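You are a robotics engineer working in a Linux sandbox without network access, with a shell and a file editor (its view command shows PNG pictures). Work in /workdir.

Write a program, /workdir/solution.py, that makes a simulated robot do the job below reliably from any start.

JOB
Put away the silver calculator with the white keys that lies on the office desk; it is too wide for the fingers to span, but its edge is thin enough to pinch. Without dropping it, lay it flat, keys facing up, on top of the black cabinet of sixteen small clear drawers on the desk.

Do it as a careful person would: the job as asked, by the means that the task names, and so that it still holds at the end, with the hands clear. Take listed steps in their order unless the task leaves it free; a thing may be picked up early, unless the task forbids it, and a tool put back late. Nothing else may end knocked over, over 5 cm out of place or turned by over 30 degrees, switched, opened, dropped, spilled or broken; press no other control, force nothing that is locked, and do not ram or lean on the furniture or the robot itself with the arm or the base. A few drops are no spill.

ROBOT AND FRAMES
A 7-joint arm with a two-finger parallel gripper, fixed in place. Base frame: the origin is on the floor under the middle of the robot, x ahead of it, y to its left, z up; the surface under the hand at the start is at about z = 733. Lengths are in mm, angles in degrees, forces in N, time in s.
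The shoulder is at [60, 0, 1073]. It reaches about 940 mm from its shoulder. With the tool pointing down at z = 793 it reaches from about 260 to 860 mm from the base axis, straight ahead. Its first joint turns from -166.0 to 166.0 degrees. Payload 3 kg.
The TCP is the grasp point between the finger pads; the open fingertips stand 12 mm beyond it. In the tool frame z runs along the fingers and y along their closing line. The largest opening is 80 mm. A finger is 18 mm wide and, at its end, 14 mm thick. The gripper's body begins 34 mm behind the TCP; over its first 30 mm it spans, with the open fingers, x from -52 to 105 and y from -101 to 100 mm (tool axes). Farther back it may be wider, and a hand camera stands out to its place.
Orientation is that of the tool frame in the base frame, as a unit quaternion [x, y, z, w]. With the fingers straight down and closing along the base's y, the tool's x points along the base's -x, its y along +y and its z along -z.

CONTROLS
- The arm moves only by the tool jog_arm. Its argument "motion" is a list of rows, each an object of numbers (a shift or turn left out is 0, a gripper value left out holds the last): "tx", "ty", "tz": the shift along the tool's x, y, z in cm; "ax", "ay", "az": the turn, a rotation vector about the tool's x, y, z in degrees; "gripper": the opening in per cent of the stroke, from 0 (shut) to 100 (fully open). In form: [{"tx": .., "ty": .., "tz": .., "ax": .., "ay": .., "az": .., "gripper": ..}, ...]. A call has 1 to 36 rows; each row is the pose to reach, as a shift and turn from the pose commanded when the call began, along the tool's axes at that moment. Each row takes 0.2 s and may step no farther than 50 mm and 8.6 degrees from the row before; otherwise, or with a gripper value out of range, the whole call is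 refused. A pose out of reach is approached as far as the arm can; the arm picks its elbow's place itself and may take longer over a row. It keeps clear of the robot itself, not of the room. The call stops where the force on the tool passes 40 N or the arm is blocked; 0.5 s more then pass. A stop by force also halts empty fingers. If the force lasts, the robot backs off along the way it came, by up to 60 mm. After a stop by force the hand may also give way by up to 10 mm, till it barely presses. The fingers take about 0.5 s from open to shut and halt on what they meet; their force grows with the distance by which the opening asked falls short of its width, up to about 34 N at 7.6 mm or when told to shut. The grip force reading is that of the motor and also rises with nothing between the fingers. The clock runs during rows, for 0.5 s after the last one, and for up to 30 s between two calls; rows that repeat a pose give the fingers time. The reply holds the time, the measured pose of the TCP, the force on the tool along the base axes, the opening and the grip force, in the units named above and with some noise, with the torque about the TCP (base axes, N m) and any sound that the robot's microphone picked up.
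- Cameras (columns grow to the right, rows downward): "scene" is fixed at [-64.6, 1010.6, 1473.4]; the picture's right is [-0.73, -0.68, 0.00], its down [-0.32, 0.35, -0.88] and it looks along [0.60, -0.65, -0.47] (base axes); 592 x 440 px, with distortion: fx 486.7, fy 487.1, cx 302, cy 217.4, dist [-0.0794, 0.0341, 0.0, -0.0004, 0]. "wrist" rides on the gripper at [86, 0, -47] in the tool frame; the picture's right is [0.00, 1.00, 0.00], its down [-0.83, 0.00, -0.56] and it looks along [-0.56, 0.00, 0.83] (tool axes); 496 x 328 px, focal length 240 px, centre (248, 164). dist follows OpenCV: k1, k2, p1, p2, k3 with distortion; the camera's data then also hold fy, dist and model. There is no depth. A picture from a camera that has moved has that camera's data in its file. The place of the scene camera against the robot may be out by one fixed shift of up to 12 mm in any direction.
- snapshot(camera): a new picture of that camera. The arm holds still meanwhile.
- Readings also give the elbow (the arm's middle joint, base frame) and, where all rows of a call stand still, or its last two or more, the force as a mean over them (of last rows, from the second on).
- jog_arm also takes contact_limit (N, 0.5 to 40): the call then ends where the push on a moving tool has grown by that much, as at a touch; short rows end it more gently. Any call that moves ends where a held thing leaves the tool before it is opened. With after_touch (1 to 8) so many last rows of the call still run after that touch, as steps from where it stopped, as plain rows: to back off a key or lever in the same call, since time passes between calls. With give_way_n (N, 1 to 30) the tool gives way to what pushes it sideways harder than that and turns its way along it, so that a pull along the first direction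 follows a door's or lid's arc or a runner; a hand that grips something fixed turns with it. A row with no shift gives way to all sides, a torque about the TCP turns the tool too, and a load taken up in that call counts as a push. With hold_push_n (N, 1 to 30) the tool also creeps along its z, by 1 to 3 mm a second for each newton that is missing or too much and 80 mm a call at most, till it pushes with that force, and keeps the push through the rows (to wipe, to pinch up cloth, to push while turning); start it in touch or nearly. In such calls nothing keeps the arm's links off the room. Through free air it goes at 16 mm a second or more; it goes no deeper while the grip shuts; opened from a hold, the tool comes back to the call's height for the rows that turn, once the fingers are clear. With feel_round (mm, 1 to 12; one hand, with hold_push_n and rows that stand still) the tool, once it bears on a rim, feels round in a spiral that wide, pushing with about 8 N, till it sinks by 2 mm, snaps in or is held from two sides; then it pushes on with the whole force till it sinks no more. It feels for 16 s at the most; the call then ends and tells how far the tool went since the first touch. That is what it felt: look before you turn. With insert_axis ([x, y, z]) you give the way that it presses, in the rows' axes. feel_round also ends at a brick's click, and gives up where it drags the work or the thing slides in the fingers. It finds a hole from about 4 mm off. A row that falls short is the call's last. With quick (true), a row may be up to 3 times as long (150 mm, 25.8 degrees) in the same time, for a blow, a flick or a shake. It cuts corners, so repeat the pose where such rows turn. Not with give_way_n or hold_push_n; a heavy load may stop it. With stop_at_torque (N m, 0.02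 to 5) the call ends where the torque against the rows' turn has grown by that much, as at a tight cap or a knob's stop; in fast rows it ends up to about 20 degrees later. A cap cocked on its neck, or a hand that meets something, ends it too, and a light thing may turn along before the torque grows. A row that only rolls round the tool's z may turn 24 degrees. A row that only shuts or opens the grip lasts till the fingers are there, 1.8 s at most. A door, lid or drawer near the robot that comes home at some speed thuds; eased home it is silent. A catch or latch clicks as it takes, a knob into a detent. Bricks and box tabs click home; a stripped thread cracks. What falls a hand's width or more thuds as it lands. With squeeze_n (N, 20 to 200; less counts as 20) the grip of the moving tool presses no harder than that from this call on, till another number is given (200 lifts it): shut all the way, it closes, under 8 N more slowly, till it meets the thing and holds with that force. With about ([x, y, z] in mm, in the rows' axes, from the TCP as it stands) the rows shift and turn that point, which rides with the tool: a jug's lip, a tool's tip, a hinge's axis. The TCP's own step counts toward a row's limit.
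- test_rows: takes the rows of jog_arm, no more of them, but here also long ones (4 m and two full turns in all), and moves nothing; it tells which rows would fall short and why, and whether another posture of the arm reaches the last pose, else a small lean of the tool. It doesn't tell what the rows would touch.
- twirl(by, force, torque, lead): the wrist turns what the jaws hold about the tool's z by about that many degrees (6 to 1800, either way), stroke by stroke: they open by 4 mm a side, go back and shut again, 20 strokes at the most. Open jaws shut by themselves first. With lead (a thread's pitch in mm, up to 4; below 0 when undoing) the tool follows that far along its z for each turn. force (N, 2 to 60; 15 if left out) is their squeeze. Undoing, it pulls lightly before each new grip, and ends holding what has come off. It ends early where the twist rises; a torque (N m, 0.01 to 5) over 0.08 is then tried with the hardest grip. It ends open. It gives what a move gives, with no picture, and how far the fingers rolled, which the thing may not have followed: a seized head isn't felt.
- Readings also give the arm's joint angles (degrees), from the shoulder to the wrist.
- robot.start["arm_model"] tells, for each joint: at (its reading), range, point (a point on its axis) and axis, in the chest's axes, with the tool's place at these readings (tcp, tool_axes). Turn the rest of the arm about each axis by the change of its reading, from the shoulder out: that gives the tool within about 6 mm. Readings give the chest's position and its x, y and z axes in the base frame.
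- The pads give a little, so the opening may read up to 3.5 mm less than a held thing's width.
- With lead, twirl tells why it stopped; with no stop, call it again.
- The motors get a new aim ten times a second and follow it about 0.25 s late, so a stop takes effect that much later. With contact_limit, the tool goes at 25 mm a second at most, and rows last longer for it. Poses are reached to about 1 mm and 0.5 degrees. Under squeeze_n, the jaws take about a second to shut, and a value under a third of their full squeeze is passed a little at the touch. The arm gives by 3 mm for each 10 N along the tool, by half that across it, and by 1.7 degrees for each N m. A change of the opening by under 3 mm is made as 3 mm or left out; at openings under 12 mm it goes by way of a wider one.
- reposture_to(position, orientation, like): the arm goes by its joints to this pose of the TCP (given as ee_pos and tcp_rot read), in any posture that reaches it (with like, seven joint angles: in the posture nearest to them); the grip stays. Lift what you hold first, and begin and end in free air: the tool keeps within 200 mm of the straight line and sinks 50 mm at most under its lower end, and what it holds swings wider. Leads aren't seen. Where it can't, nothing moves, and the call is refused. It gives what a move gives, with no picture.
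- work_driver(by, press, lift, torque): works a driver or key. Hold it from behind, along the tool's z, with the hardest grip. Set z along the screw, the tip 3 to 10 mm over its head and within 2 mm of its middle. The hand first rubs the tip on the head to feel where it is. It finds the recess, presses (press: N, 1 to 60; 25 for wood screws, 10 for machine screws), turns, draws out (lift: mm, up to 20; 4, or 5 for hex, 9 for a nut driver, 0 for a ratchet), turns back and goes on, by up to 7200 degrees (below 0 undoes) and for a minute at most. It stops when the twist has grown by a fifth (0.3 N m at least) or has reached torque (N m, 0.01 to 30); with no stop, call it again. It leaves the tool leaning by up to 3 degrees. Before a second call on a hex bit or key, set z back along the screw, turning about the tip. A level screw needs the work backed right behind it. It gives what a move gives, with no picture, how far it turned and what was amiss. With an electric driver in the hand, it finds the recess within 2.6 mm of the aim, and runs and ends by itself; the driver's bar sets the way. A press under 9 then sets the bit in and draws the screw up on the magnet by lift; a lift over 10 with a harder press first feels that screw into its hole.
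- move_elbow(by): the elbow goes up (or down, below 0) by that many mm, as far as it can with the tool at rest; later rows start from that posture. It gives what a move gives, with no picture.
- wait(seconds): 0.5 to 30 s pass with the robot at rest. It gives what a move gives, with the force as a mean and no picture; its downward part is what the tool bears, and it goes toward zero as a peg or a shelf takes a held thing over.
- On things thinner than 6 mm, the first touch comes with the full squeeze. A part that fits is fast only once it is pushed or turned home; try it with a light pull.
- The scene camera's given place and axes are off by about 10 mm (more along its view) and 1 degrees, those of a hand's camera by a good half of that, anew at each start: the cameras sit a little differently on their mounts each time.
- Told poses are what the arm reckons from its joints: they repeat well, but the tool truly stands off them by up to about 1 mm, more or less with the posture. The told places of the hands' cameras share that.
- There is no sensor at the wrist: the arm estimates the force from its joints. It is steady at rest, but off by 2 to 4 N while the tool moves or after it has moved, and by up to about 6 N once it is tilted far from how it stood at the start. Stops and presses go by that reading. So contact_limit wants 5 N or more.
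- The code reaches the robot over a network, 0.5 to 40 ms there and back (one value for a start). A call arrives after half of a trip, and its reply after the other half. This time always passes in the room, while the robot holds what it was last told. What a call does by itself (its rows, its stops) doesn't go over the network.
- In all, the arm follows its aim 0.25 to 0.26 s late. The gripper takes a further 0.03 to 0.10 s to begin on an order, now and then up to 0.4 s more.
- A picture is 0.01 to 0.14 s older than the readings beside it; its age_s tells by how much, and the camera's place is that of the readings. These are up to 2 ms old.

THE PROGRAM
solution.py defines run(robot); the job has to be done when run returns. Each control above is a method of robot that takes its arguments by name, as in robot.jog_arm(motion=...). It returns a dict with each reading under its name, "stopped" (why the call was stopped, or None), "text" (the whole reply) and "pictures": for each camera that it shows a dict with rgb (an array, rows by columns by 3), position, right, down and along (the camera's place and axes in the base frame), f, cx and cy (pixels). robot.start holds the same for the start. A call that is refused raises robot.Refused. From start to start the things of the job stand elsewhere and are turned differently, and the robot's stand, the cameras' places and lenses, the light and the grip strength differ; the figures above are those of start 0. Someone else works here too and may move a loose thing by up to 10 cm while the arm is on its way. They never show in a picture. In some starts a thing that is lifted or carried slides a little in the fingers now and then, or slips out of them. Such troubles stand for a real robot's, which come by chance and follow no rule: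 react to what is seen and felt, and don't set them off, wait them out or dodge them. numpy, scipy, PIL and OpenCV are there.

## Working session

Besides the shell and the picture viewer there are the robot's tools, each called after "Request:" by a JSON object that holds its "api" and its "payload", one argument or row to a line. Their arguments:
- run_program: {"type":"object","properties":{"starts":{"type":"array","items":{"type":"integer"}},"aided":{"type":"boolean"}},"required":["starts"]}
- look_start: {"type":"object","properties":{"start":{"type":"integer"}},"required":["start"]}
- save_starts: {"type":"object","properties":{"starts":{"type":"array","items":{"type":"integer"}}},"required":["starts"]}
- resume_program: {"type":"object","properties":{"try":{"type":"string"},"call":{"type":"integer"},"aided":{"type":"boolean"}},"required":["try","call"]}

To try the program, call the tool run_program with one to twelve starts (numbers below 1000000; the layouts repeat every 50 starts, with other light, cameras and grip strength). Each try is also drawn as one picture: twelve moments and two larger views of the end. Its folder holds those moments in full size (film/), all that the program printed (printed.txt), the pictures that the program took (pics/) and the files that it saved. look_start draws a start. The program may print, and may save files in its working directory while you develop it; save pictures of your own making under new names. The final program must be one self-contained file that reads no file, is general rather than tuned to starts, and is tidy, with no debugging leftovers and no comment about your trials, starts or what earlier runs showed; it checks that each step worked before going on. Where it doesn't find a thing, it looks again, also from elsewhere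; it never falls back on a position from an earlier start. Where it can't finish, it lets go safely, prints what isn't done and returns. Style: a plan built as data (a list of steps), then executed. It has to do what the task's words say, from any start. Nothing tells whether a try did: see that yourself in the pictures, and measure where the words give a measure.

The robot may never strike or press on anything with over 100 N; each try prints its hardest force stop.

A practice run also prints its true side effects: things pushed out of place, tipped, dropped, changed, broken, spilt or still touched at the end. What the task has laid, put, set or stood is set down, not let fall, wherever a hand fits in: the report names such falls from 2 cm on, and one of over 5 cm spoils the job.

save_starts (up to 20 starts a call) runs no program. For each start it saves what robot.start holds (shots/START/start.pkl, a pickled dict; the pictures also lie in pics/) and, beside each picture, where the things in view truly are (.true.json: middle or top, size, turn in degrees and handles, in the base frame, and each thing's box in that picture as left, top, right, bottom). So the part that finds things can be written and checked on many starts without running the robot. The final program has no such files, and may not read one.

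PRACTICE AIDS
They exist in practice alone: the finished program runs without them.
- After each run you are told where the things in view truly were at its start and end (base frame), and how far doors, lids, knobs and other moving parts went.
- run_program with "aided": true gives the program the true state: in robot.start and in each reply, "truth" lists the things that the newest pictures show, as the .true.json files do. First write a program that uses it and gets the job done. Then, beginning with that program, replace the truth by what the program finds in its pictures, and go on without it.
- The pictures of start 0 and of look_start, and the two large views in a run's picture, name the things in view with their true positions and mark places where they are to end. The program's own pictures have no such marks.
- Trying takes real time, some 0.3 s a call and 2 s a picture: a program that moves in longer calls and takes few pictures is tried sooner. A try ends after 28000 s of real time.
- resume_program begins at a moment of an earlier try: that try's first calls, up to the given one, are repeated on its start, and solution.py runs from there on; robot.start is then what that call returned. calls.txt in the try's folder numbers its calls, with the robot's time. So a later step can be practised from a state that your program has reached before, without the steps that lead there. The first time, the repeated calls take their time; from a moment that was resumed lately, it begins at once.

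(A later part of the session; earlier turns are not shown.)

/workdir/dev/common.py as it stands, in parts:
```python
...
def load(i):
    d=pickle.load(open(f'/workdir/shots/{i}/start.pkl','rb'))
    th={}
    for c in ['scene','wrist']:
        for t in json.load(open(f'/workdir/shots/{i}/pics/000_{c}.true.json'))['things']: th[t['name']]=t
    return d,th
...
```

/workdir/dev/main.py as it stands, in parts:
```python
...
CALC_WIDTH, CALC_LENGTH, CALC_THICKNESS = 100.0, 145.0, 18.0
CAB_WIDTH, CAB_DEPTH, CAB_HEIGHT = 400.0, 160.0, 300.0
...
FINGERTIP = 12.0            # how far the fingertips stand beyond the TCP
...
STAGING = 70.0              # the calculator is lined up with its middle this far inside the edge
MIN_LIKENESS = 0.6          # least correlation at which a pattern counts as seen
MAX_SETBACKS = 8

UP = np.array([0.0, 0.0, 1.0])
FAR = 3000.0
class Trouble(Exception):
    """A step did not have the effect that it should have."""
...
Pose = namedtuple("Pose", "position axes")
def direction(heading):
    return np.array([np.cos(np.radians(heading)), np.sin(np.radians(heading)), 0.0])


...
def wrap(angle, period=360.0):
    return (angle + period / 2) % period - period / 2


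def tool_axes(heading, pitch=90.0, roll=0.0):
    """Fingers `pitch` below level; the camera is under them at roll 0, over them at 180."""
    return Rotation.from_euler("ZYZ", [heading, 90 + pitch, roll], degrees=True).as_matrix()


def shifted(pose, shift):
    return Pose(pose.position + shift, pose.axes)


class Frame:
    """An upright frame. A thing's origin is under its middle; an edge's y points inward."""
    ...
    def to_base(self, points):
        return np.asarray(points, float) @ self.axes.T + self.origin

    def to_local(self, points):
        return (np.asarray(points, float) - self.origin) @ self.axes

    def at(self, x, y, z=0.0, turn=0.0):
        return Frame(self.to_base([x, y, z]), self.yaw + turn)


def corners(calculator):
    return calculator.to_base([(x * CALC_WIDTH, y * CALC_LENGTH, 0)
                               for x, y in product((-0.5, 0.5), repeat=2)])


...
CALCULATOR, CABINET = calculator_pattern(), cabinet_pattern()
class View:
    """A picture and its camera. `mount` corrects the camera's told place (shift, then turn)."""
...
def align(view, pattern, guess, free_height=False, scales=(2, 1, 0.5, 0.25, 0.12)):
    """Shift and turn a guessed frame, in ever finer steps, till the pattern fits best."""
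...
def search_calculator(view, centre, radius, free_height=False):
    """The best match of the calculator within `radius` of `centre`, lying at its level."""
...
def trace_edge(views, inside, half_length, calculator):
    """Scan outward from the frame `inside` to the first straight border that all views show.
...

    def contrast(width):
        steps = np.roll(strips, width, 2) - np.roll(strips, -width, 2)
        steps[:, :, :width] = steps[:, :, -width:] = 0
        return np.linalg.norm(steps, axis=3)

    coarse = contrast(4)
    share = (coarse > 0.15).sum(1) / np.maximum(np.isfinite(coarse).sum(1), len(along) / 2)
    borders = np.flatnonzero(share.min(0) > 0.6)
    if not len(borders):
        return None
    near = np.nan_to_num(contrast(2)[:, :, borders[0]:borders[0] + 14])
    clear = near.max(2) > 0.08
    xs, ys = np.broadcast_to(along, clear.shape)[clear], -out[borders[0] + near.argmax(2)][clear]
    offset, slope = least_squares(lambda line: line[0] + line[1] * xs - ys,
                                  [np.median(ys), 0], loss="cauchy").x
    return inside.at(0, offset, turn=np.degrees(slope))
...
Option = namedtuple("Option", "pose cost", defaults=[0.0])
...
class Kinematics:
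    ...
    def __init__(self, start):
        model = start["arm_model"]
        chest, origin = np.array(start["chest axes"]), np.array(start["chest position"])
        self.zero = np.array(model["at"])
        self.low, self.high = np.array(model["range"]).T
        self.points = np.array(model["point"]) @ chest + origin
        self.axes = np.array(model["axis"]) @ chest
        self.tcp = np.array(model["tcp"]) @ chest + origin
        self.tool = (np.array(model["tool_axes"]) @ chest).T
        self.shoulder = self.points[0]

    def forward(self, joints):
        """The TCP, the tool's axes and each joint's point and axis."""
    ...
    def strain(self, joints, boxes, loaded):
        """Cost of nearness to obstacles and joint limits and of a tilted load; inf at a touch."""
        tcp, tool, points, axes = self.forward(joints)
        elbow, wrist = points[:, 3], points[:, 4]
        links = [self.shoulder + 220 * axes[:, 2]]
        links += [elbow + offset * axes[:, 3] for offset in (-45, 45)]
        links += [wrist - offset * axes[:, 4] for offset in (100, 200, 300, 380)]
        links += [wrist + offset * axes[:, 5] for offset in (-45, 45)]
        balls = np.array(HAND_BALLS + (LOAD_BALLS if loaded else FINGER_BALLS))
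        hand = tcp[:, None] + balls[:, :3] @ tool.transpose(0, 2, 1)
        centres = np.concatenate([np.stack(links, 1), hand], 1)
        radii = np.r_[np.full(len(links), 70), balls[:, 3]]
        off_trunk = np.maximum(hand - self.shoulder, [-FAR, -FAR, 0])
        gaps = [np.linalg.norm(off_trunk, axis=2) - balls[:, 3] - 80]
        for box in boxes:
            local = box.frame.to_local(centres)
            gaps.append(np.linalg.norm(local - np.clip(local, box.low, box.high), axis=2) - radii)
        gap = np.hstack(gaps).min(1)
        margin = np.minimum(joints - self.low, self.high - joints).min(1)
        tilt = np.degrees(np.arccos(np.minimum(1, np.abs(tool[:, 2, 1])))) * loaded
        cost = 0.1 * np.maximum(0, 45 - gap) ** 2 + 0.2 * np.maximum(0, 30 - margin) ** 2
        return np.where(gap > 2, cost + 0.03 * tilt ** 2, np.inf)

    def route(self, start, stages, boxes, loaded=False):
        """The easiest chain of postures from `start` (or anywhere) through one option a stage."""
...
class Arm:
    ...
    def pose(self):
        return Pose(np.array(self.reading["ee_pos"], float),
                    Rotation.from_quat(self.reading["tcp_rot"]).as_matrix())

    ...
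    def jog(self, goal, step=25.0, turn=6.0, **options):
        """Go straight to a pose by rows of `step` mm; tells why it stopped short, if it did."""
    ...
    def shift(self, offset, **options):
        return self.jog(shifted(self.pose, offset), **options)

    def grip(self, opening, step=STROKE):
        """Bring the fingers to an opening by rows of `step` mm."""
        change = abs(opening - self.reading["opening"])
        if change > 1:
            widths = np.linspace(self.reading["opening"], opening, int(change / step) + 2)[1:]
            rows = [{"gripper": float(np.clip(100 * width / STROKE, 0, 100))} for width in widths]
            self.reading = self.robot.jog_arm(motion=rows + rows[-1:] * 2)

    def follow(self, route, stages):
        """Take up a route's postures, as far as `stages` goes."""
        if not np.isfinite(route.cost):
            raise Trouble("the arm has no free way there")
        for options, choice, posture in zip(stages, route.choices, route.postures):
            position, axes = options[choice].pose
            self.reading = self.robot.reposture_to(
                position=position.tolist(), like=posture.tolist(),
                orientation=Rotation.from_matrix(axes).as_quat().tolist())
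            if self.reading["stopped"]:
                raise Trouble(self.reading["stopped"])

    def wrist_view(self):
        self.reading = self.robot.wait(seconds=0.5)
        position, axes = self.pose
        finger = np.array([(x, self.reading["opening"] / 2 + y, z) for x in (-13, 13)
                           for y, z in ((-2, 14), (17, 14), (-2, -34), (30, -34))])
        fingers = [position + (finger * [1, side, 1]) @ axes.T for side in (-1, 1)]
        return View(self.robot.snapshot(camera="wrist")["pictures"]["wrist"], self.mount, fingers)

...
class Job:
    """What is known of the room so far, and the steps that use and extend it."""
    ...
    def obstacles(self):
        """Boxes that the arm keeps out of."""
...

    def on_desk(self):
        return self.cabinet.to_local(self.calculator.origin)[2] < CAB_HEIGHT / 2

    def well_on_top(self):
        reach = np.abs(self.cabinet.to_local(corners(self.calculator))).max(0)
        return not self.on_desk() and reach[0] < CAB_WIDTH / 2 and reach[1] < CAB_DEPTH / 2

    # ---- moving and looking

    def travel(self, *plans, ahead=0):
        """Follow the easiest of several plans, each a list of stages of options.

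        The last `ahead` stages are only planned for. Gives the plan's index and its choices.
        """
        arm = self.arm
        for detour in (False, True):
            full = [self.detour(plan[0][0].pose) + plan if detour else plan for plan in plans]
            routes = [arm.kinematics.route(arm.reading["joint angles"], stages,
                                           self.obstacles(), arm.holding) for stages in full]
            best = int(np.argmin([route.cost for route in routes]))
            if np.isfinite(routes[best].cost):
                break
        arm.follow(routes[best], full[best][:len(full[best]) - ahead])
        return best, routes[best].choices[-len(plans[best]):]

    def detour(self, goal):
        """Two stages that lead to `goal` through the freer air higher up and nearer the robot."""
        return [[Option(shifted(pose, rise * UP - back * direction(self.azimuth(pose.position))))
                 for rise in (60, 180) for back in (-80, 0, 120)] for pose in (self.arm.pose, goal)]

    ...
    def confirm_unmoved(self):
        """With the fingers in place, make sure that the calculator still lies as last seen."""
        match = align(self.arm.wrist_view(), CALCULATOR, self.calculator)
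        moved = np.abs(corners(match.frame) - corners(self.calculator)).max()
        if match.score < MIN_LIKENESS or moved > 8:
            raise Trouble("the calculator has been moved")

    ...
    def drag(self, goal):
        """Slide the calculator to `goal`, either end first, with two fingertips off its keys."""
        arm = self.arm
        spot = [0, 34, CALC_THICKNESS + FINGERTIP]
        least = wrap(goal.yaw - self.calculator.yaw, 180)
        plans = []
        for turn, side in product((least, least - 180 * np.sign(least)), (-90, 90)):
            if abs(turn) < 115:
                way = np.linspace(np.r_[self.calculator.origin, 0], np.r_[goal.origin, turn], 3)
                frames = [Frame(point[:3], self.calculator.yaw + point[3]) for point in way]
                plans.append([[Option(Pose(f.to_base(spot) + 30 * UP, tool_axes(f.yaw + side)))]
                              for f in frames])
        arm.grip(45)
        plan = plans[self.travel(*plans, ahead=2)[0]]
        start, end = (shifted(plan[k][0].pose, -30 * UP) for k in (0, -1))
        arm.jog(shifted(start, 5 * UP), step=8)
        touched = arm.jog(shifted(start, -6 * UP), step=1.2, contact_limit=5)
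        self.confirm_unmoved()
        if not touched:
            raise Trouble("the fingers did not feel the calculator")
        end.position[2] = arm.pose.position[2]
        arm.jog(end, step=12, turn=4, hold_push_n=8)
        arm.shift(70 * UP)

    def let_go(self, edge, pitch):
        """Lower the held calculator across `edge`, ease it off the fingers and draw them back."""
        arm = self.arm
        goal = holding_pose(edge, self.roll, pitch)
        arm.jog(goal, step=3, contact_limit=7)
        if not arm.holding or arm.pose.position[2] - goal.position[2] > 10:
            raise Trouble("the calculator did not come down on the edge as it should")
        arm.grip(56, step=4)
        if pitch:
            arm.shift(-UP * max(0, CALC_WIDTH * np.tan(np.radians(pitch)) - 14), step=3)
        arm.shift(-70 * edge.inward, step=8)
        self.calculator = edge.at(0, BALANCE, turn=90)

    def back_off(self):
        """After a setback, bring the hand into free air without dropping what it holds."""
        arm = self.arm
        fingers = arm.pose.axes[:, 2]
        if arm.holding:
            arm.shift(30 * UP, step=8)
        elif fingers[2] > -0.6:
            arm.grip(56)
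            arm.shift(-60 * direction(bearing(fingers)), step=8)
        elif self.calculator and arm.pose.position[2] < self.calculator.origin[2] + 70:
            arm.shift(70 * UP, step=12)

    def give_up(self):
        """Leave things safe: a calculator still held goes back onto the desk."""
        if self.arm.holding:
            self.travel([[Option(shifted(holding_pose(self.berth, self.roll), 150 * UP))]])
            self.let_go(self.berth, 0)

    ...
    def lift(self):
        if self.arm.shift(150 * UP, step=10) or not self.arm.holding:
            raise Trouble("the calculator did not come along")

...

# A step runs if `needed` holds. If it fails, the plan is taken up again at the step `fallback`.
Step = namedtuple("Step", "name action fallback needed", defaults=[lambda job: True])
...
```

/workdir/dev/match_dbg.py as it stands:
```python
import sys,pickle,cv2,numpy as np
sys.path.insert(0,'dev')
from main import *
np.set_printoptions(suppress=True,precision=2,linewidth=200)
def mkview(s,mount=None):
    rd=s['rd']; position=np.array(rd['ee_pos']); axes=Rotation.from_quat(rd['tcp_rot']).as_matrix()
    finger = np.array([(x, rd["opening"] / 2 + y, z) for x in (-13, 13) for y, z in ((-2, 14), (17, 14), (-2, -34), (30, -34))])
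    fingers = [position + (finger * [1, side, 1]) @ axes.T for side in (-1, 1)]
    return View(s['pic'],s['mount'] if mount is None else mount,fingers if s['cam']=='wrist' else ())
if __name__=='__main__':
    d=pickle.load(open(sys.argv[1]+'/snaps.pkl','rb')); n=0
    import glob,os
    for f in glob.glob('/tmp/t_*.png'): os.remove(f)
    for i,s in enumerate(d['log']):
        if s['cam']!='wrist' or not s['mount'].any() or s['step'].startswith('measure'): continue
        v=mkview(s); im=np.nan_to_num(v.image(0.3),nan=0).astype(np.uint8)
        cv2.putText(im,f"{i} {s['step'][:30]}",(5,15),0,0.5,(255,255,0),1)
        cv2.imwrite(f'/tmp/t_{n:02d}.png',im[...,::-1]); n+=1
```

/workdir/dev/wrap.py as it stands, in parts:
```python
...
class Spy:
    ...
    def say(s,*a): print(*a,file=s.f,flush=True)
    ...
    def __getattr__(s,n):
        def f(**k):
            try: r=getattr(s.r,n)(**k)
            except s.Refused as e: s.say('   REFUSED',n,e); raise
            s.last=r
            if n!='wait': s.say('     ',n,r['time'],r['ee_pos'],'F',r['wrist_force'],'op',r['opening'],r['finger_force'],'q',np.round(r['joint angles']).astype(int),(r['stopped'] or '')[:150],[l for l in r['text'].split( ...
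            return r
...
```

```bash
cd /workdir && cat > dev/close_dbg.py <<'EOF'
import sys,pickle,cv2,numpy as np,time
sys.path.insert(0,'dev')
import main
from main import *
from match_dbg import mkview
from multiprocessing import Pool
orig=View.image
def masked(th,grow):
    def image(self,blur):
        im=orig(self,blur)
        if th:
            g=(np.asarray(self.picture['rgb']).min(2)>th).astype(np.uint8)
            g=cv2.dilate(cv2.erode(g,np.ones((5,5))),np.ones((grow,grow)))
            im[g>0]=np.nan
        return im
    return image
def one(a):
    run,i,s=a; c=s['calc']
    v=mkview(s); T=Frame(np.array(c['centre'])-10*UP,c['yaw']); out=[]
    for th,grow in ((0,0),(245,25)):
        View.image=masked(th,grow); rng=np.random.default_rng(i)
        def test(F):
            m=align(v,CALCULATOR,F); return m.score,np.abs(corners(m.frame)-corners(F)).max()
        g=test(T)
        bad=np.array([test(T.at(*(rng.uniform(15,90)*direction(rng.uniform(0,360)))[:2])) for _ in range(40)])
        near=bad[bad[:,1]<6]
        out.append(f'{g[0]:.2f} {g[1]:.1f} bad: n<6 {len(near)} max {near[:,0].max() if len(near) else 0:.2f}')
    return f"{run[5:]} {i} {s['step'][:12]} "+' | '.join(out)
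if __name__=='__main__':
    jobs=[]
    for run in sys.argv[1:]:
        d=pickle.load(open(run+'/snaps.pkl','rb')); n=0
        for i,s in enumerate(d['log']):
            c=s['calc']
            if s['cam']=='wrist' and c and s['rd']['opening']>30 and abs(s['rd']['ee_pos'][2]-c['centre'][2])<50 and (n<2 or 'line' not in s['step']): jobs.append((run,i,s)); n+=1
    for r in Pool(4).map(one,jobs): print(r)
EOF
nproc; OMP_NUM_THREADS=1 python dev/close_dbg.py runs/009_start[0-6]
cat > dev/edge2_dbg.py <<'EOF'
import sys,pickle,re,numpy as np
sys.path.insert(0,'dev')
from main import *
from match_dbg import mkview
for run in sys.argv[1:]:
    d=pickle.load(open(run+'/snaps.pkl','rb')); L=d['log']; cab=Frame(*d['cab'])
    ks=[k for k,s in enumerate(L) if s['step'].startswith('push it part')]
    if not ks: continue
    b=np.array(re.findall(r'berth \[([^\]]*)\]',open(run+'/log.txt').read())[0].split(),float)
    B=cab.at(*b,turn=90 if b[0]>235 else 0); out=[]
    for k in (ks[0]-1,ks[-1]):
        v=mkview(L[k]); c=search_calculator(v,B.origin,150).frame
        e=trace_edge([v],B.at(0,16),140,c)
        out.append(e and round(float(B.to_local(e.origin)[1]),1))
    print(run,b,out)
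EOF
python dev/edge2_dbg.py runs/009_start[0-6] runs/008_start11
```

```text
2
009_start0 8 line the cal 0.47 0.8 bad: n<6 0 max 0.00 | 0.69 0.9 bad: n<6 0 max 0.00
009_start0 11 line the cal 0.45 0.6 bad: n<6 2 max 0.14 | 0.69 0.8 bad: n<6 5 max 0.27
009_start1 8 line the cal 0.75 1.2 bad: n<6 3 max 0.18 | 0.76 1.2 bad: n<6 3 max 0.18
009_start1 11 line the cal 0.45 5.6 bad: n<6 2 max 0.40 | 0.71 13.8 bad: n<6 1 max 0.10
009_start2 8 line the cal 0.79 1.6 bad: n<6 3 max 0.09 | 0.79 1.6 bad: n<6 3 max 0.09
009_start2 10 push it part 0.67 3.5 bad: n<6 9 max 0.34 | 0.67 3.5 bad: n<6 9 max 0.34
009_start2 19 push it full 0.82 1.5 bad: n<6 2 max 0.14 | 0.82 1.5 bad: n<6 2 max 0.14
009_start3 8 line the cal 0.77 1.5 bad: n<6 4 max 0.29 | 0.77 1.5 bad: n<6 4 max 0.29
009_start3 10 line the cal 0.77 1.8 bad: n<6 3 max 0.14 | 0.77 1.8 bad: n<6 3 max 0.14
009_start3 12 push it part 0.89 3.5 bad: n<6 9 max 0.11 | 0.90 4.2 bad: n<6 9 max 0.11
009_start3 21 push it full 0.83 2.1 bad: n<6 6 max 0.18 | 0.83 2.1 bad: n<6 6 max 0.18
009_start4 8 line the cal 0.75 4.8 bad: n<6 8 max 0.19 | 0.75 4.8 bad: n<6 8 max 0.19
009_start4 11 line the cal 0.76 3.7 bad: n<6 1 max 0.11 | 0.76 3.7 bad: n<6 1 max 0.11
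009_start4 13 push it part 0.84 1.6 bad: n<6 6 max 0.00 | 0.84 1.6 bad: n<6 6 max 0.00
009_start4 22 push it full 0.79 2.3 bad: n<6 3 max 0.44 | 0.79 2.3 bad: n<6 3 max 0.44
009_start5 8 line the cal 0.73 1.3 bad: n<6 4 max 0.20 | 0.73 1.3 bad: n<6 4 max 0.20
009_start5 10 line the cal 0.81 1.5 bad: n<6 4 max 0.20 | 0.81 1.5 bad: n<6 4 max 0.20
009_start5 12 push it part 0.88 3.3 bad: n<6 10 max 0.14 | 0.88 3.3 bad: n<6 10 max 0.14
009_start5 21 push it full 0.76 2.5 bad: n<6 7 max 0.13 | 0.76 2.5 bad: n<6 7 max 0.13
009_start6 10 line the cal 0.57 3.5 bad: n<6 1 max 0.26 | 0.57 3.5 bad: n<6 1 max 0.26
009_start6 13 line the cal 0.74 4.1 bad: n<6 2 max 0.35 | 0.74 4.1 bad: n<6 2 max 0.35
009_start6 15 push it part 0.81 0.7 bad: n<6 6 max 0.23 | 0.81 0.7 bad: n<6 6 max 0.23
009_start6 24 push it full 0.78 2.7 bad: n<6 4 max 0.58 | 0.78 2.7 bad: n<6 4 max 0.58
runs/009_start2 [ 262.5 -462.5    0. ] [0.5, 0.1]
runs/009_start3 [ 259.5 -528.7    0. ] [-0.1, -20.5]
runs/009_start4 [ 248.7 -529.8    0. ] [0.7, -8.4]
runs/009_start5 [ 261.4 -525.7    0. ] [-9.5, -10.2]
runs/009_start6 [ 262.1 -525.1    0. ] [-0.3, -5.4]
runs/008_start11 [ 104.1 -610.8    0. ] [-1.6, -1.5]
```

```bash
cd /workdir && cp dev/main.py dev/main_v2.py && cat > dev/ed.py <<'EOF'
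class Ed:
    def __init__(s,p): s.p=p; s.s=open(p).read()
    def rep(s,a,b,cnt=1):
        assert s.s.count(a)==cnt,(s.s.count(a),a); s.s=s.s.replace(a,b)
    def span(s,a,b,new):
        assert s.s.count(a)==1,(s.s.count(a),a)
        i=s.s.index(a); j=s.s.index(b,i) if b else len(s.s); s.s=s.s[:i]+new+s.s[j:]
    def save(s): open(s.p,'w').write(s.s)
EOF
python - <<'EOF'
import sys; sys.path.insert(0,'dev')
from ed import Ed
e=Ed('dev/main.py')
e.rep('share.min(0) > 0.6','share.min(0) > 0.75')
e.rep('MAX_SETBACKS = 8','MAX_ATTEMPTS = 8')
e.rep('''        self.shoulder = self.points[0]
''','''        self.shoulder = self.points[0]
        self.shunned = []    # postures that the arm failed to get to
''')
e.rep('''        cost = 0.1 * np.maximum(0, 45 - gap) ** 2 + 0.2 * np.maximum(0, 30 - margin) ** 2
''','''        cost = 0.1 * np.maximum(0, 45 - gap) ** 2 + 0.2 * np.maximum(0, 30 - margin) ** 2
        for posture in self.shunned:
            cost += 200 * (np.abs(joints - posture).max(1) < 20)
''')
e.span('    def follow(self, route, stages):','    def wrist_view','''    def reposture(self, pose, posture):
        """Go by the joints to a pose; tells whether the robot agreed to."""
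        try:
            self.reading = self.robot.reposture_to(
                position=pose.position.tolist(), like=posture.tolist(),
                orientation=Rotation.from_matrix(pose.axes).as_quat().tolist())
        except self.robot.Refused:
            self.kinematics.shunned.append(posture)
            return False
        if self.reading["stopped"]:
            raise Trouble(self.reading["stopped"])
        return True

''')
e.span('''        arm = self.arm
        for detour in (False, True):''','    def detour(self','''        arm = self.arm
        for detour in (False, False, True, False, True, True):
            full = [self.detour(plan[0][0].pose) + plan if detour else plan for plan in plans]
            routes = [arm.kinematics.route(arm.reading["joint angles"], stages,
                                           self.obstacles(), arm.holding) for stages in full]
            best = int(np.argmin([route.cost for route in routes]))
            cost, choices, postures = routes[best]
            legs = zip(full[best], choices, postures[:len(postures) - ahead])
            if np.isfinite(cost) and all(arm.reposture(options[choice].pose, posture)
                                         for options, choice, posture in legs):
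                return best, choices[-len(plans[best]):]
        raise Trouble("the arm has no free way there")

''')
e.rep('''        if match.score < MIN_LIKENESS or moved > 8:''','''        if moved > 10 or match.score < MIN_LIKENESS / 2:    # so close, glare may hide much of it''')
e.span('        spot = [0, 34, CALC_THICKNESS + FINGERTIP]','    def let_go','''        above = [0, 34, CALC_THICKNESS + FINGERTIP + 30]
        least = wrap(goal.yaw - self.calculator.yaw, 180)
        plans = []
        for turn, side in product((least, least - 180 * np.sign(least)), (90, -90)):
            if abs(turn) < 115:
                way = np.linspace(np.r_[self.calculator.origin, 0], np.r_[goal.origin, turn], 3)
                frames = [Frame(point[:3], self.calculator.yaw + point[3]) for point in way]
                poor_view = 25 * (side < 0)
                plans.append([[Option(Pose(f.to_base(above), tool_axes(f.yaw + side)), poor_view)]
                              for f in frames])
        arm.grip(45)
        plan = plans[self.travel(*plans, ahead=2)[0]]
        start, end = (shifted(plan[k][0].pose, -30 * UP) for k in (0, -1))
        arm.jog(shifted(start, 4 * UP), step=6)
        self.confirm_unmoved()
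        arm.press(DRAG_PRESS)
        if abs(arm.pose.position[2] - start.position[2]) > 6:
            raise Trouble("the fingers did not come to rest on the calculator")
        end.position[2] = arm.pose.position[2]
        arm.jog(end, step=12, turn=4, hold_push_n=DRAG_PRESS)
        arm.shift(70 * UP)

''')
e.rep('''MIN_LIKENESS = 0.6 ''','''DRAG_PRESS = 8.0            # with this force the fingertips bear on it to slide it
MIN_LIKENESS = 0.6 ''')
e.rep('''    def grip(self, opening''','''    def press(self, force):
        """Creep along the fingers till they bear on something with that force."""
        self.reading = self.robot.jog_arm(motion=[{"tz": 0}] * 6, hold_push_n=force)

    def grip(self, opening''')
e.span('    def on_desk(self):','    # ---- moving and looking','''    def whereabouts(self):
        if self.arm.holding:
            return IN_HAND
        if self.calculator is None:
            return UNKNOWN
        height = self.cabinet.to_local(self.calculator.origin)[2]
        return ON_CABINET if height > CAB_HEIGHT / 2 else ON_DESK

    def well_on_top(self):
        reach = np.abs(self.cabinet.to_local(corners(self.calculator))).max(0)
        return reach[0] < CAB_WIDTH / 2 and reach[1] < CAB_DEPTH / 2

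''')
e.rep('''UP = np.array''','''UNKNOWN, ON_DESK, IN_HAND, ON_CABINET = "out of sight", "on the desk", "in hand", "on the cabinet"

UP = np.array''')
e.rep('''            arm.shift(70 * UP, step=12)
''','''            arm.shift(70 * UP, step=12)
        self.calculator = None
''')
e.rep('''        if self.arm.shift(150 * UP, step=10) or not self.arm.holding:''','''        rise = max(0, 160 - self.berth.to_local(self.arm.pose.position)[2])
        if self.arm.shift(rise * UP, step=10) or not self.arm.holding:''')
e.span('# A step runs if',None,'''# A step runs where the calculator is as `when` says; a survey step runs until it has once worked.
# After a setback the plan is gone through again from the top.
Step = namedtuple("Step", "when name action")
SURVEY = "survey"

PLAN = [
    Step(SURVEY, "find the cabinet", Job.find_cabinet),
    Step(UNKNOWN, "find the calculator", Job.find_calculator),
    Step(SURVEY, "calibrate the hand camera", Job.calibrate),
    Step(SURVEY, "measure the cabinet", Job.measure_cabinet),
    Step(SURVEY, "measure the desk's edges", Job.measure_desk),
    Step(ON_DESK, "choose an edge of the desk", Job.choose_berth),
    Step(ON_DESK, "line the calculator up with the edge", Job.line_up),
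    Step(ON_DESK, "push it part way over the edge", Job.push_over_edge),
    Step(ON_DESK, "pinch its overhanging side", Job.pinch),
    Step(IN_HAND, "lift it", Job.lift),
    Step(IN_HAND, "carry it to the cabinet", Job.carry),
    Step(IN_HAND, "set it down across the top's front edge", Job.set_down),
    Step(ON_CABINET, "push it fully onto the top", Job.push_home),
]


def run(robot):
    job = Job(robot)
    surveyed = set()
    try:
        for _ in range(MAX_ATTEMPTS):
            try:
                for step in PLAN:
                    if step.when == SURVEY and step not in surveyed:
                        step.action(job)
                        surveyed.add(step)
                    elif step.when == job.whereabouts():
                        step.action(job)
                print("The calculator lies flat, keys up, on top of the cabinet.")
                return
            except (Trouble, robot.Refused) as trouble:
                print(f"Could not {step.name}: {trouble}")
                job.back_off()
        job.give_up()
    except (Trouble, robot.Refused) as trouble:
        print(f"Could not withdraw: {trouble}")
    print("Not done: " + "; ".join(left.name for left in PLAN[PLAN.index(step):]))
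''')
e.save()
w=Ed('dev/wrap.py')
w.rep("s.say('   REFUSED',n,e)","s.say('   REFUSED',n,e,np.array(k.get('position',0)),np.round(k.get('like',0)))")
w.save()
EOF
cat dev/main.py dev/wrap.py > solution.py; python -c "import solution"
```

```text
(no output)
```

Request:
{"api": "run_program", "payload": {
  "starts": [0,1,7,8,9,10,12,13],
  "aided": true
}}

```text
start 0: the program ran to its end; ended at 129 s after 81 calls; force stops 0; side effects: none; picture: runs/010_start0/film.png
truly, at the start (base frame, mm): calculator middle [314.0, 394.0, 743.0], turned 52.0 degrees; spares cabinet top top [610.0, 563.0, 1033.0], turned -84.0 degrees; bill lamp switch middle [181.0, 790.0, 879.0], turned to -25.0 degrees (shut -25.0, open 25.0)
truly, at the end (base frame, mm): calculator middle [619.0, 506.0, 1043.0], turned 7.0 degrees; spares cabinet top top [610.0, 563.0, 1033.0], turned -84.0 degrees; spare knob middle [569.0, 511.0, 975.0], turned -108.0 degrees; top third spares cabinet drawer middle [610.0, 515.0, 980.0], slid to 0.0 (shut 0.0, open 125.0); top second spares cabinet drawer middle [600.0, 611.0, 980.0], slid to 0.0 (shut 0.0, open 125.0); top right spares cabinet drawer middle [620.0, 418.0, 980.0], slid to 0.0 (shut 0.0, open 125.0); top left spares cabinet drawer middle [590.0, 708.0, 980.0], slid to 0.0 (shut 0.0, open 125.0); second third spares cabinet drawer middle [610.0, 515.0, 907.0], slid to 0.0 (shut 0.0, open 125.0); second second spares cabinet drawer middle [600.0, 611.0, 907.0], slid to 0.0 (shut 0.0, open 125.0); hose fitting middle [548.0, 703.0, 904.0], turned -23.0 degrees; second right spares cabinet drawer middle [620.0, 418.0, 907.0], slid to 0.0 (shut 0.0, open 125.0); second left spares cabinet drawer middle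 [590.0, 708.0, 907.0], slid to 0.0 (shut 0.0, open 125.0); star nozzle middle [559.0, 607.0, 825.0], turned -30.0 degrees; third third spares cabinet drawer middle [610.0, 515.0, 834.0], slid to 0.0 (shut 0.0, open 125.0); third second spares cabinet drawer middle [600.0, 611.0, 834.0], slid to 0.0 (shut 0.0, open 125.0); third right spares cabinet drawer middle [620.0, 418.0, 834.0], slid to 0.0 (shut 0.0, open 125.0)
truly, parts that move: bill lamp switch turns from -25 (shut) to 25 (open) degrees: -25 at the start, -25 to -25 on the way, -25 at the end; top third spares cabinet drawer slides from 0 (shut) to 125 (open) mm: 0 at the start, 0 to 0 on the way, 0 at the end; top second spares cabinet drawer slides from 0 (shut) to 125 (open) mm: 0 at the start, 0 to 0 on the way, 0 at the end; top right spares cabinet drawer slides from 0 (shut) to 125 (open) mm: 0 at the start, 0 to 0 on the way, 0 at the end; second third spares cabinet drawer slides from 0 (shut) to 125 (open) mm: 0 at the start, 0 to 0 on the way, 0 at the end; second second spares cabinet drawer slides from 0 (shut) to 125 (open) mm: 0 at the start, 0 to 0 on the way, 0 at the end; top left spares cabinet drawer slides from 0 (shut) to 125 (open) mm: 0 at the start, 0 to 0 on the way, 0 at the end; second right spares cabinet drawer slides from 0 (shut) to 125 (open) mm: 0 at the start, 0 to 0 on the way, 0 at the end
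Could not push it fully onto the top: the calculator has been moved
The calculator lies flat, keys up, on top of the cabinet.

start 1: the program ran to its end; ended at 127 s after 78 calls; force stops 0; side effects: none; picture: runs/010_start1/film.png
truly, at the start (base frame, mm): calculator middle [31.0, 388.0, 738.0], turned -64.0 degrees; spares cabinet top top [134.0, 880.0, 1028.0], turned -6.0 degrees
truly, at the end (base frame, mm): calculator middle [214.0, 866.0, 1038.0], turned -95.0 degrees; spares cabinet top top [134.0, 880.0, 1028.0], turned -6.0 degrees; spare knob middle [177.0, 829.0, 971.0], turned -30.0 degrees; top third spares cabinet drawer middle [182.0, 869.0, 976.0], slid to 0.0 (shut 0.0, open 125.0); top right spares cabinet drawer middle [278.0, 859.0, 976.0], slid to 0.0 (shut 0.0, open 125.0); top second spares cabinet drawer middle [85.0, 880.0, 976.0], slid to 0.0 (shut 0.0, open 125.0); second third spares cabinet drawer middle [182.0, 869.0, 903.0], slid to 0.0 (shut 0.0, open 125.0); rubber foot middle [276.0, 839.0, 894.0], turned 25.0 degrees; second right spares cabinet drawer middle [278.0, 859.0, 903.0], slid to 0.0 (shut 0.0, open 125.0); second second spares cabinet drawer middle [85.0, 880.0, 903.0], slid to 0.0 (shut 0.0, open 125.0); top left spares cabinet drawer middle [-11.0, 890.0, 976.0], slid to 0.0 (shut 0.0, open 125.0); third third spares cabinet drawer middle [182.0, 869.0, 830.0], slid to 0.0 (shut 0.0, open 125.0); hose fitting middle [-15.0, 848.0, 900.0], turned 55.0 degrees; third right spares cabinet drawer middle [278.0, 859.0, 830.0], slid to 0.0 (shut 0.0, open 125.0); second left spares cabinet drawer middle [-11.0, 890.0, 903.0], slid to 0.0 (shut 0.0, open 125.0); star nozzle middle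 [81.0, 839.0, 821.0], turned 48.0 degrees
truly, parts that move: top third spares cabinet drawer slides from 0 (shut) to 125 (open) mm: 0 at the start, 0 to 0 on the way, 0 at the end; top right spares cabinet drawer slides from 0 (shut) to 125 (open) mm: 0 at the start, 0 to 0 on the way, 0 at the end; top second spares cabinet drawer slides from 0 (shut) to 125 (open) mm: 0 at the start, 0 to 0 on the way, 0 at the end; second third spares cabinet drawer slides from 0 (shut) to 125 (open) mm: 0 at the start, 0 to 0 on the way, 0 at the end; bill lamp switch turns from -25 (shut) to 25 (open) degrees: -25 at the start, -25 to -25 on the way, -25 at the end; second right spares cabinet drawer slides from 0 (shut) to 125 (open) mm: 0 at the start, 0 to 0 on the way, 0 at the end; second second spares cabinet drawer slides from 0 (shut) to 125 (open) mm: 0 at the start, 0 to 0 on the way, 0 at the end; top left spares cabinet drawer slides from 0 (shut) to 125 (open) mm: 0 at the start, 0 to 0 on the way, 0 at the end
The calculator lies flat, keys up, on top of the cabinet.

start 7: the program ran to its end; ended at 144 s after 86 calls; force stops 1, the hardest at 40 N; side effects: none; picture: runs/010_start7/film.png
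truly, at the start (base frame, mm): calculator middle [347.0, 54.0, 744.0], turned -150.0 degrees; spares cabinet top top [900.0, -4.0, 1034.0], turned -87.0 degrees
truly, at the end (base frame, mm): calculator middle [929.0, -113.0, 1044.0], turned -176.0 degrees; spares cabinet top top [900.0, -4.0, 1034.0], turned -87.0 degrees; top third spares cabinet drawer middle [897.0, -53.0, 982.0], slid to 0.0 (shut 0.0, open 125.0); top right spares cabinet drawer middle [902.0, -150.0, 982.0], slid to 0.0 (shut 0.0, open 125.0); top second spares cabinet drawer middle [893.0, 44.0, 982.0], slid to 0.0 (shut 0.0, open 125.0); second third spares cabinet drawer middle [897.0, -53.0, 909.0], slid to 0.0 (shut 0.0, open 125.0); second right spares cabinet drawer middle [902.0, -150.0, 909.0], slid to 0.0 (shut 0.0, open 125.0); second second spares cabinet drawer middle [893.0, 44.0, 909.0], slid to 0.0 (shut 0.0, open 125.0); top left spares cabinet drawer middle [888.0, 141.0, 982.0], slid to 0.0 (shut 0.0, open 125.0); third third spares cabinet drawer middle [897.0, -53.0, 836.0], slid to 0.0 (shut 0.0, open 125.0); third right spares cabinet drawer middle [902.0, -150.0, 836.0], slid to 0.0 (shut 0.0, open 125.0); second left spares cabinet drawer middle [888.0, 141.0, 909.0], slid to 0.0 (shut 0.0, open 125.0); third second spares cabinet drawer middle [893.0, 44.0, 836.0], slid to 0.0 (shut 0.0, open 125.0); third left spares cabinet drawer middle [888.0, 141.0, 836.0], slid to 0.0 (shut 0.0, open 125.0); bottom third spares cabinet drawer middle [897.0, -53.0, 763.0], slid to 0.0 (shut 0.0, open 125.0); bottom right spares cabinet drawer middle [902.0, -150.0, 763.0], slid to 0.0 (shut 0.0, open 125.0)
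truly, parts that move: top third spares cabinet drawer slides from 0 (shut) to 125 (open) mm: 0 at the start, 0 to 0 on the way, 0 at the end; top right spares cabinet drawer slides from 0 (shut) to 125 (open) mm: 0 at the start, 0 to 0 on the way, 0 at the end; bill lamp switch turns from -25 (shut) to 25 (open) degrees: -25 at the start, -25 to -25 on the way, -25 at the end; top second spares cabinet drawer slides from 0 (shut) to 125 (open) mm: 0 at the start, 0 to 0 on the way, 0 at the end; second third spares cabinet drawer slides from 0 (shut) to 125 (open) mm: 0 at the start, 0 to 0 on the way, 0 at the end; second right spares cabinet drawer slides from 0 (shut) to 125 (open) mm: 0 at the start, 0 to 0 on the way, 0 at the end; second second spares cabinet drawer slides from 0 (shut) to 125 (open) mm: 0 at the start, 0 to 0 on the way, 0 at the end; top office desk drawer slides from 0 (shut) to 525 (open) mm: 0 at the start, 0 to 0 on the way, 0 at the end
Could not push it fully onto the top: the calculator has been moved
The calculator lies flat, keys up, on top of the cabinet.

start 8: the program ran to its end; ended at 129 s after 77 calls; force stops 0; side effects: none; picture: runs/010_start8/film.png
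truly, at the start (base frame, mm): calculator middle [56.0, 650.0, 747.0], turned -141.0 degrees; spares cabinet top top [210.0, 904.0, 1037.0], turned -48.0 degrees; fire extinguisher middle [569.0, 527.0, 1316.0], turned -48.0 degrees
truly, at the end (base frame, mm): calculator middle [263.0, 845.0, 1047.0], turned 42.0 degrees; spares cabinet top top [210.0, 904.0, 1037.0], turned -48.0 degrees; spare knob middle [209.0, 837.0, 979.0], turned -71.0 degrees; top third spares cabinet drawer middle [239.0, 865.0, 984.0], slid to 0.0 (shut 0.0, open 125.0); top right spares cabinet drawer middle [304.0, 793.0, 984.0], slid to 0.0 (shut 0.0, open 125.0); spare knob middle [241.0, 866.0, 979.0], turned -15.0 degrees; top second spares cabinet drawer middle [174.0, 936.0, 984.0], slid to 0.0 (shut 0.0, open 125.0); second third spares cabinet drawer middle [239.0, 865.0, 911.0], slid to 0.0 (shut 0.0, open 125.0); rubber foot middle [289.0, 779.0, 902.0], turned -17.0 degrees; second right spares cabinet drawer middle [304.0, 793.0, 911.0], slid to 0.0 (shut 0.0, open 125.0); second second spares cabinet drawer middle [174.0, 936.0, 911.0], slid to 0.0 (shut 0.0, open 125.0); top left spares cabinet drawer middle [108.0, 1008.0, 984.0], slid to 0.0 (shut 0.0, open 125.0); third third spares cabinet drawer middle [239.0, 865.0, 838.0], slid to 0.0 (shut 0.0, open 125.0); hose fitting middle [77.0, 980.0, 908.0], turned 14.0 degrees; third right spares cabinet drawer middle [304.0, 793.0, 838.0], slid to 0.0 (shut 0.0, open 125.0); second left spares cabinet drawer middle [108.0, 1008.0, 911.0], slid to 0.0 (shut 0.0, open 125.0)
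truly, parts that move: bill lamp switch turns from -25 (shut) to 25 (open) degrees: -25 at the start, -25 to -25 on the way, -25 at the end; top third spares cabinet drawer slides from 0 (shut) to 125 (open) mm: 0 at the start, 0 to 0 on the way, 0 at the end; top second spares cabinet drawer slides from 0 (shut) to 125 (open) mm: 0 at the start, 0 to 0 on the way, 0 at the end; top right spares cabinet drawer slides from 0 (shut) to 125 (open) mm: 0 at the start, 0 to 0 on the way, 0 at the end; second third spares cabinet drawer slides from 0 (shut) to 125 (open) mm: 0 at the start, 0 to 0 on the way, 0 at the end; second second spares cabinet drawer slides from 0 (shut) to 125 (open) mm: 0 at the start, 0 to 0 on the way, 0 at the end; top left spares cabinet drawer slides from 0 (shut) to 125 (open) mm: 0 at the start, 0 to 0 on the way, 0 at the end; second right spares cabinet drawer slides from 0 (shut) to 125 (open) mm: 0 at the start, 0 to 0 on the way, 0 at the end
The calculator lies flat, keys up, on top of the cabinet.

start 9: the program ran to its end; ended at 125 s after 78 calls; force stops 0; side effects: none; picture: runs/010_start9/film.png
truly, at the start (base frame, mm): calculator middle [378.0, 49.0, 750.0], turned -4.0 degrees; spares cabinet top top [865.0, 41.0, 1040.0], turned -84.0 degrees
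truly, at the end (base frame, mm): calculator middle [870.0, -38.0, 1050.0], turned -171.0 degrees; spares cabinet top top [865.0, 41.0, 1040.0], turned -84.0 degrees; top third spares cabinet drawer middle [865.0, -7.0, 987.0], slid to 0.0 (shut 0.0, open 125.0); top right spares cabinet drawer middle [876.0, -104.0, 987.0], slid to 0.0 (shut 0.0, open 125.0); top second spares cabinet drawer middle [855.0, 89.0, 987.0], slid to 0.0 (shut 0.0, open 125.0); second third spares cabinet drawer middle [865.0, -7.0, 914.0], slid to 0.0 (shut 0.0, open 125.0); second right spares cabinet drawer middle [876.0, -104.0, 914.0], slid to 0.0 (shut 0.0, open 125.0); second second spares cabinet drawer middle [855.0, 89.0, 914.0], slid to 0.0 (shut 0.0, open 125.0); top left spares cabinet drawer middle [844.0, 185.0, 987.0], slid to 0.0 (shut 0.0, open 125.0); third third spares cabinet drawer middle [865.0, -7.0, 841.0], slid to 0.0 (shut 0.0, open 125.0); third right spares cabinet drawer middle [876.0, -104.0, 841.0], slid to 0.0 (shut 0.0, open 125.0); second left spares cabinet drawer middle [844.0, 185.0, 914.0], slid to 0.0 (shut 0.0, open 125.0); third second spares cabinet drawer middle [855.0, 89.0, 841.0], slid to 0.0 (shut 0.0, open 125.0); third left spares cabinet drawer middle [844.0, 185.0, 841.0], slid to 0.0 (shut 0.0, open 125.0); bottom third spares cabinet drawer middle [865.0, -7.0, 768.0], slid to 0.0 (shut 0.0, open 125.0); bottom right spares cabinet drawer middle [876.0, -104.0, 768.0], slid to 0.0 (shut 0.0, open 125.0)
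truly, parts that move: top third spares cabinet drawer slides from 0 (shut) to 125 (open) mm: 0 at the start, 0 to 0 on the way, 0 at the end; top right spares cabinet drawer slides from 0 (shut) to 125 (open) mm: 0 at the start, 0 to 0 on the way, 0 at the end; top second spares cabinet drawer slides from 0 (shut) to 125 (open) mm: 0 at the start, 0 to 0 on the way, 0 at the end; bill lamp switch turns from -25 (shut) to 25 (open) degrees: -25 at the start, -25 to -25 on the way, -25 at the end; second third spares cabinet drawer slides from 0 (shut) to 125 (open) mm: 0 at the start, 0 to 0 on the way, 0 at the end; second right spares cabinet drawer slides from 0 (shut) to 125 (open) mm: 0 at the start, 0 to 0 on the way, 0 at the end; second second spares cabinet drawer slides from 0 (shut) to 125 (open) mm: 0 at the start, 0 to 0 on the way, 0 at the end; top left spares cabinet drawer slides from 0 (shut) to 125 (open) mm: 0 at the start, 0 to 0 on the way, 0 at the end
The calculator lies flat, keys up, on top of the cabinet.

start 10: the program ran to its end; ended at 119 s after 77 calls; force stops 0; side effects: none; picture: runs/010_start10/film.png
truly, at the start (base frame, mm): calculator middle [352.0, 448.0, 732.0], turned -167.0 degrees; spares cabinet top top [848.0, 383.0, 1022.0], turned -91.0 degrees
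truly, at the end (base frame, mm): calculator middle [844.0, 386.0, 1032.0], turned -179.0 degrees; spares cabinet top top [848.0, 383.0, 1022.0], turned -91.0 degrees; spare knob middle [802.0, 335.0, 965.0], turned -114.0 degrees; top second spares cabinet drawer middle [844.0, 432.0, 970.0], slid to 0.0 (shut 0.0, open 125.0); top third spares cabinet drawer middle [843.0, 335.0, 970.0], slid to 0.0 (shut 0.0, open 125.0); spare knob middle [845.0, 334.0, 965.0], turned -58.0 degrees; top left spares cabinet drawer middle [845.0, 529.0, 970.0], slid to 0.0 (shut 0.0, open 125.0); top right spares cabinet drawer middle [842.0, 238.0, 970.0], slid to 0.0 (shut 0.0, open 125.0); second second spares cabinet drawer middle [844.0, 432.0, 897.0], slid to 0.0 (shut 0.0, open 125.0); second third spares cabinet drawer middle [843.0, 335.0, 897.0], slid to 0.0 (shut 0.0, open 125.0); hose fitting middle [803.0, 529.0, 894.0], turned -29.0 degrees; second left spares cabinet drawer middle [845.0, 529.0, 897.0], slid to 0.0 (shut 0.0, open 125.0); rubber foot middle [822.0, 238.0, 888.0], turned -59.0 degrees; second right spares cabinet drawer middle [842.0, 238.0, 897.0], slid to 0.0 (shut 0.0, open 125.0); star nozzle middle [803.0, 433.0, 815.0], turned -37.0 degrees; third second spares cabinet drawer middle [844.0, 432.0, 824.0], slid to 0.0 (shut 0.0, open 125.0)
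truly, parts that move: top third spares cabinet drawer slides from 0 (shut) to 125 (open) mm: 0 at the start, 0 to 0 on the way, 0 at the end; bill lamp switch turns from -25 (shut) to 25 (open) degrees: -25 at the start, -25 to -25 on the way, -25 at the end; top right spares cabinet drawer slides from 0 (shut) to 125 (open) mm: 0 at the start, 0 to 0 on the way, 0 at the end; top second spares cabinet drawer slides from 0 (shut) to 125 (open) mm: 0 at the start, 0 to 0 on the way, 0 at the end; second third spares cabinet drawer slides from 0 (shut) to 125 (open) mm: 0 at the start, 0 to 0 on the way, 0 at the end; second right spares cabinet drawer slides from 0 (shut) to 125 (open) mm: 0 at the start, 0 to 0 on the way, 0 at the end; second second spares cabinet drawer slides from 0 (shut) to 125 (open) mm: 0 at the start, 0 to 0 on the way, 0 at the end; top left spares cabinet drawer slides from 0 (shut) to 125 (open) mm: 0 at the start, 0 to 0 on the way, 0 at the end
The calculator lies flat, keys up, on top of the cabinet.

start 12: the program ran to its end; ended at 1 s after 2 calls; force stops 0; side effects: none; picture: runs/010_start12/film.png
truly, at the start (base frame, mm): calculator middle [-8.0, 509.0, 733.0], turned 19.0 degrees; spares cabinet top top [55.0, 891.0, 1023.0], turned 2.0 degrees; bill lamp switch middle [-204.0, 481.0, 869.0], turned to -25.0 degrees (shut -25.0, open 25.0)
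truly, at the end (base frame, mm): calculator middle [-8.0, 509.0, 733.0], turned 19.0 degrees; spares cabinet top top [55.0, 891.0, 1023.0], turned 2.0 degrees; bill lamp switch middle [-204.0, 481.0, 869.0], turned to -25.0 degrees (shut -25.0, open 25.0)
truly, parts that move: bill lamp switch turns from -25 (shut) to 25 (open) degrees: -25 at the start, -25 to -25 on the way, -25 at the end
Could not find the calculator: the arm has no free way there
Could not find the calculator: the arm has no free way there
Could not find the calculator: the arm has no free way there
Could not find the calculator: the arm has no free way there
Could not find the calculator: the arm has no free way there
Could not find the calculator: the arm has no free way there
Could not find the calculator: the arm has no free way there
Could not find the calculator: the arm has no free way there
Not done: find the calculator; calibrate the hand camera; measure the cabinet; measure the desk's edges; choose an edge of the desk; line the calculator up with the edge; push it part way over the edge; pinch its overhanging side; lift it; carry it to the cabinet; set it down across the top's front edge; push it fully onto the top

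start 13: the program ran to its end; ended at 132 s after 78 calls; force stops 0; side effects: none; picture: runs/010_start13/film.png
truly, at the start (base frame, mm): calculator middle [67.0, 350.0, 732.0], turned -170.0 degrees; spares cabinet top top [112.0, 883.0, 1022.0], turned -2.0 degrees; bill lamp switch middle [-171.0, 490.0, 869.0], turned to -25.0 degrees (shut -25.0, open 25.0)
truly, at the end (base frame, mm): calculator middle [198.0, 872.0, 1032.0], turned 82.0 degrees; spares cabinet top top [112.0, 883.0, 1022.0], turned -2.0 degrees; spare knob middle [159.0, 836.0, 965.0], turned -26.0 degrees; top third spares cabinet drawer middle [160.0, 877.0, 970.0], slid to 0.0 (shut 0.0, open 125.0); top right spares cabinet drawer middle [257.0, 874.0, 970.0], slid to 0.0 (shut 0.0, open 125.0); top second spares cabinet drawer middle [63.0, 880.0, 970.0], slid to 0.0 (shut 0.0, open 125.0); second third spares cabinet drawer middle [160.0, 877.0, 897.0], slid to 0.0 (shut 0.0, open 125.0); rubber foot middle [256.0, 853.0, 888.0], turned 29.0 degrees; second right spares cabinet drawer middle [257.0, 874.0, 897.0], slid to 0.0 (shut 0.0, open 125.0); second second spares cabinet drawer middle [63.0, 880.0, 897.0], slid to 0.0 (shut 0.0, open 125.0); top left spares cabinet drawer middle [-34.0, 883.0, 970.0], slid to 0.0 (shut 0.0, open 125.0); third third spares cabinet drawer middle [160.0, 877.0, 824.0], slid to 0.0 (shut 0.0, open 125.0); third right spares cabinet drawer middle [257.0, 874.0, 824.0], slid to 0.0 (shut 0.0, open 125.0); second left spares cabinet drawer middle [-34.0, 883.0, 897.0], slid to 0.0 (shut 0.0, open 125.0); star nozzle middle [61.0, 839.0, 815.0], turned 52.0 degrees; third second spares cabinet drawer middle [63.0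, 880.0, 824.0], slid to 0.0 (shut 0.0, open 125.0)
truly, parts that move: bill lamp switch turns from -25 (shut) to 25 (open) degrees: -25 at the start, -25 to -25 on the way, -25 at the end; top third spares cabinet drawer slides from 0 (shut) to 125 (open) mm: 0 at the start, 0 to 0 on the way, 0 at the end; top right spares cabinet drawer slides from 0 (shut) to 125 (open) mm: 0 at the start, 0 to 0 on the way, 0 at the end; top second spares cabinet drawer slides from 0 (shut) to 125 (open) mm: 0 at the start, 0 to 0 on the way, 0 at the end; second third spares cabinet drawer slides from 0 (shut) to 125 (open) mm: 0 at the start, 0 to 0 on the way, 0 at the end; second right spares cabinet drawer slides from 0 (shut) to 125 (open) mm: 0 at the start, 0 to 0 on the way, 0 at the end; second second spares cabinet drawer slides from 0 (shut) to 125 (open) mm: 0 at the start, 0 to 0 on the way, 0 at the end; top left spares cabinet drawer slides from 0 (shut) to 125 (open) mm: 0 at the start, 0 to 0 on the way, 0 at the end
The calculator lies flat, keys up, on top of the cabinet.
```

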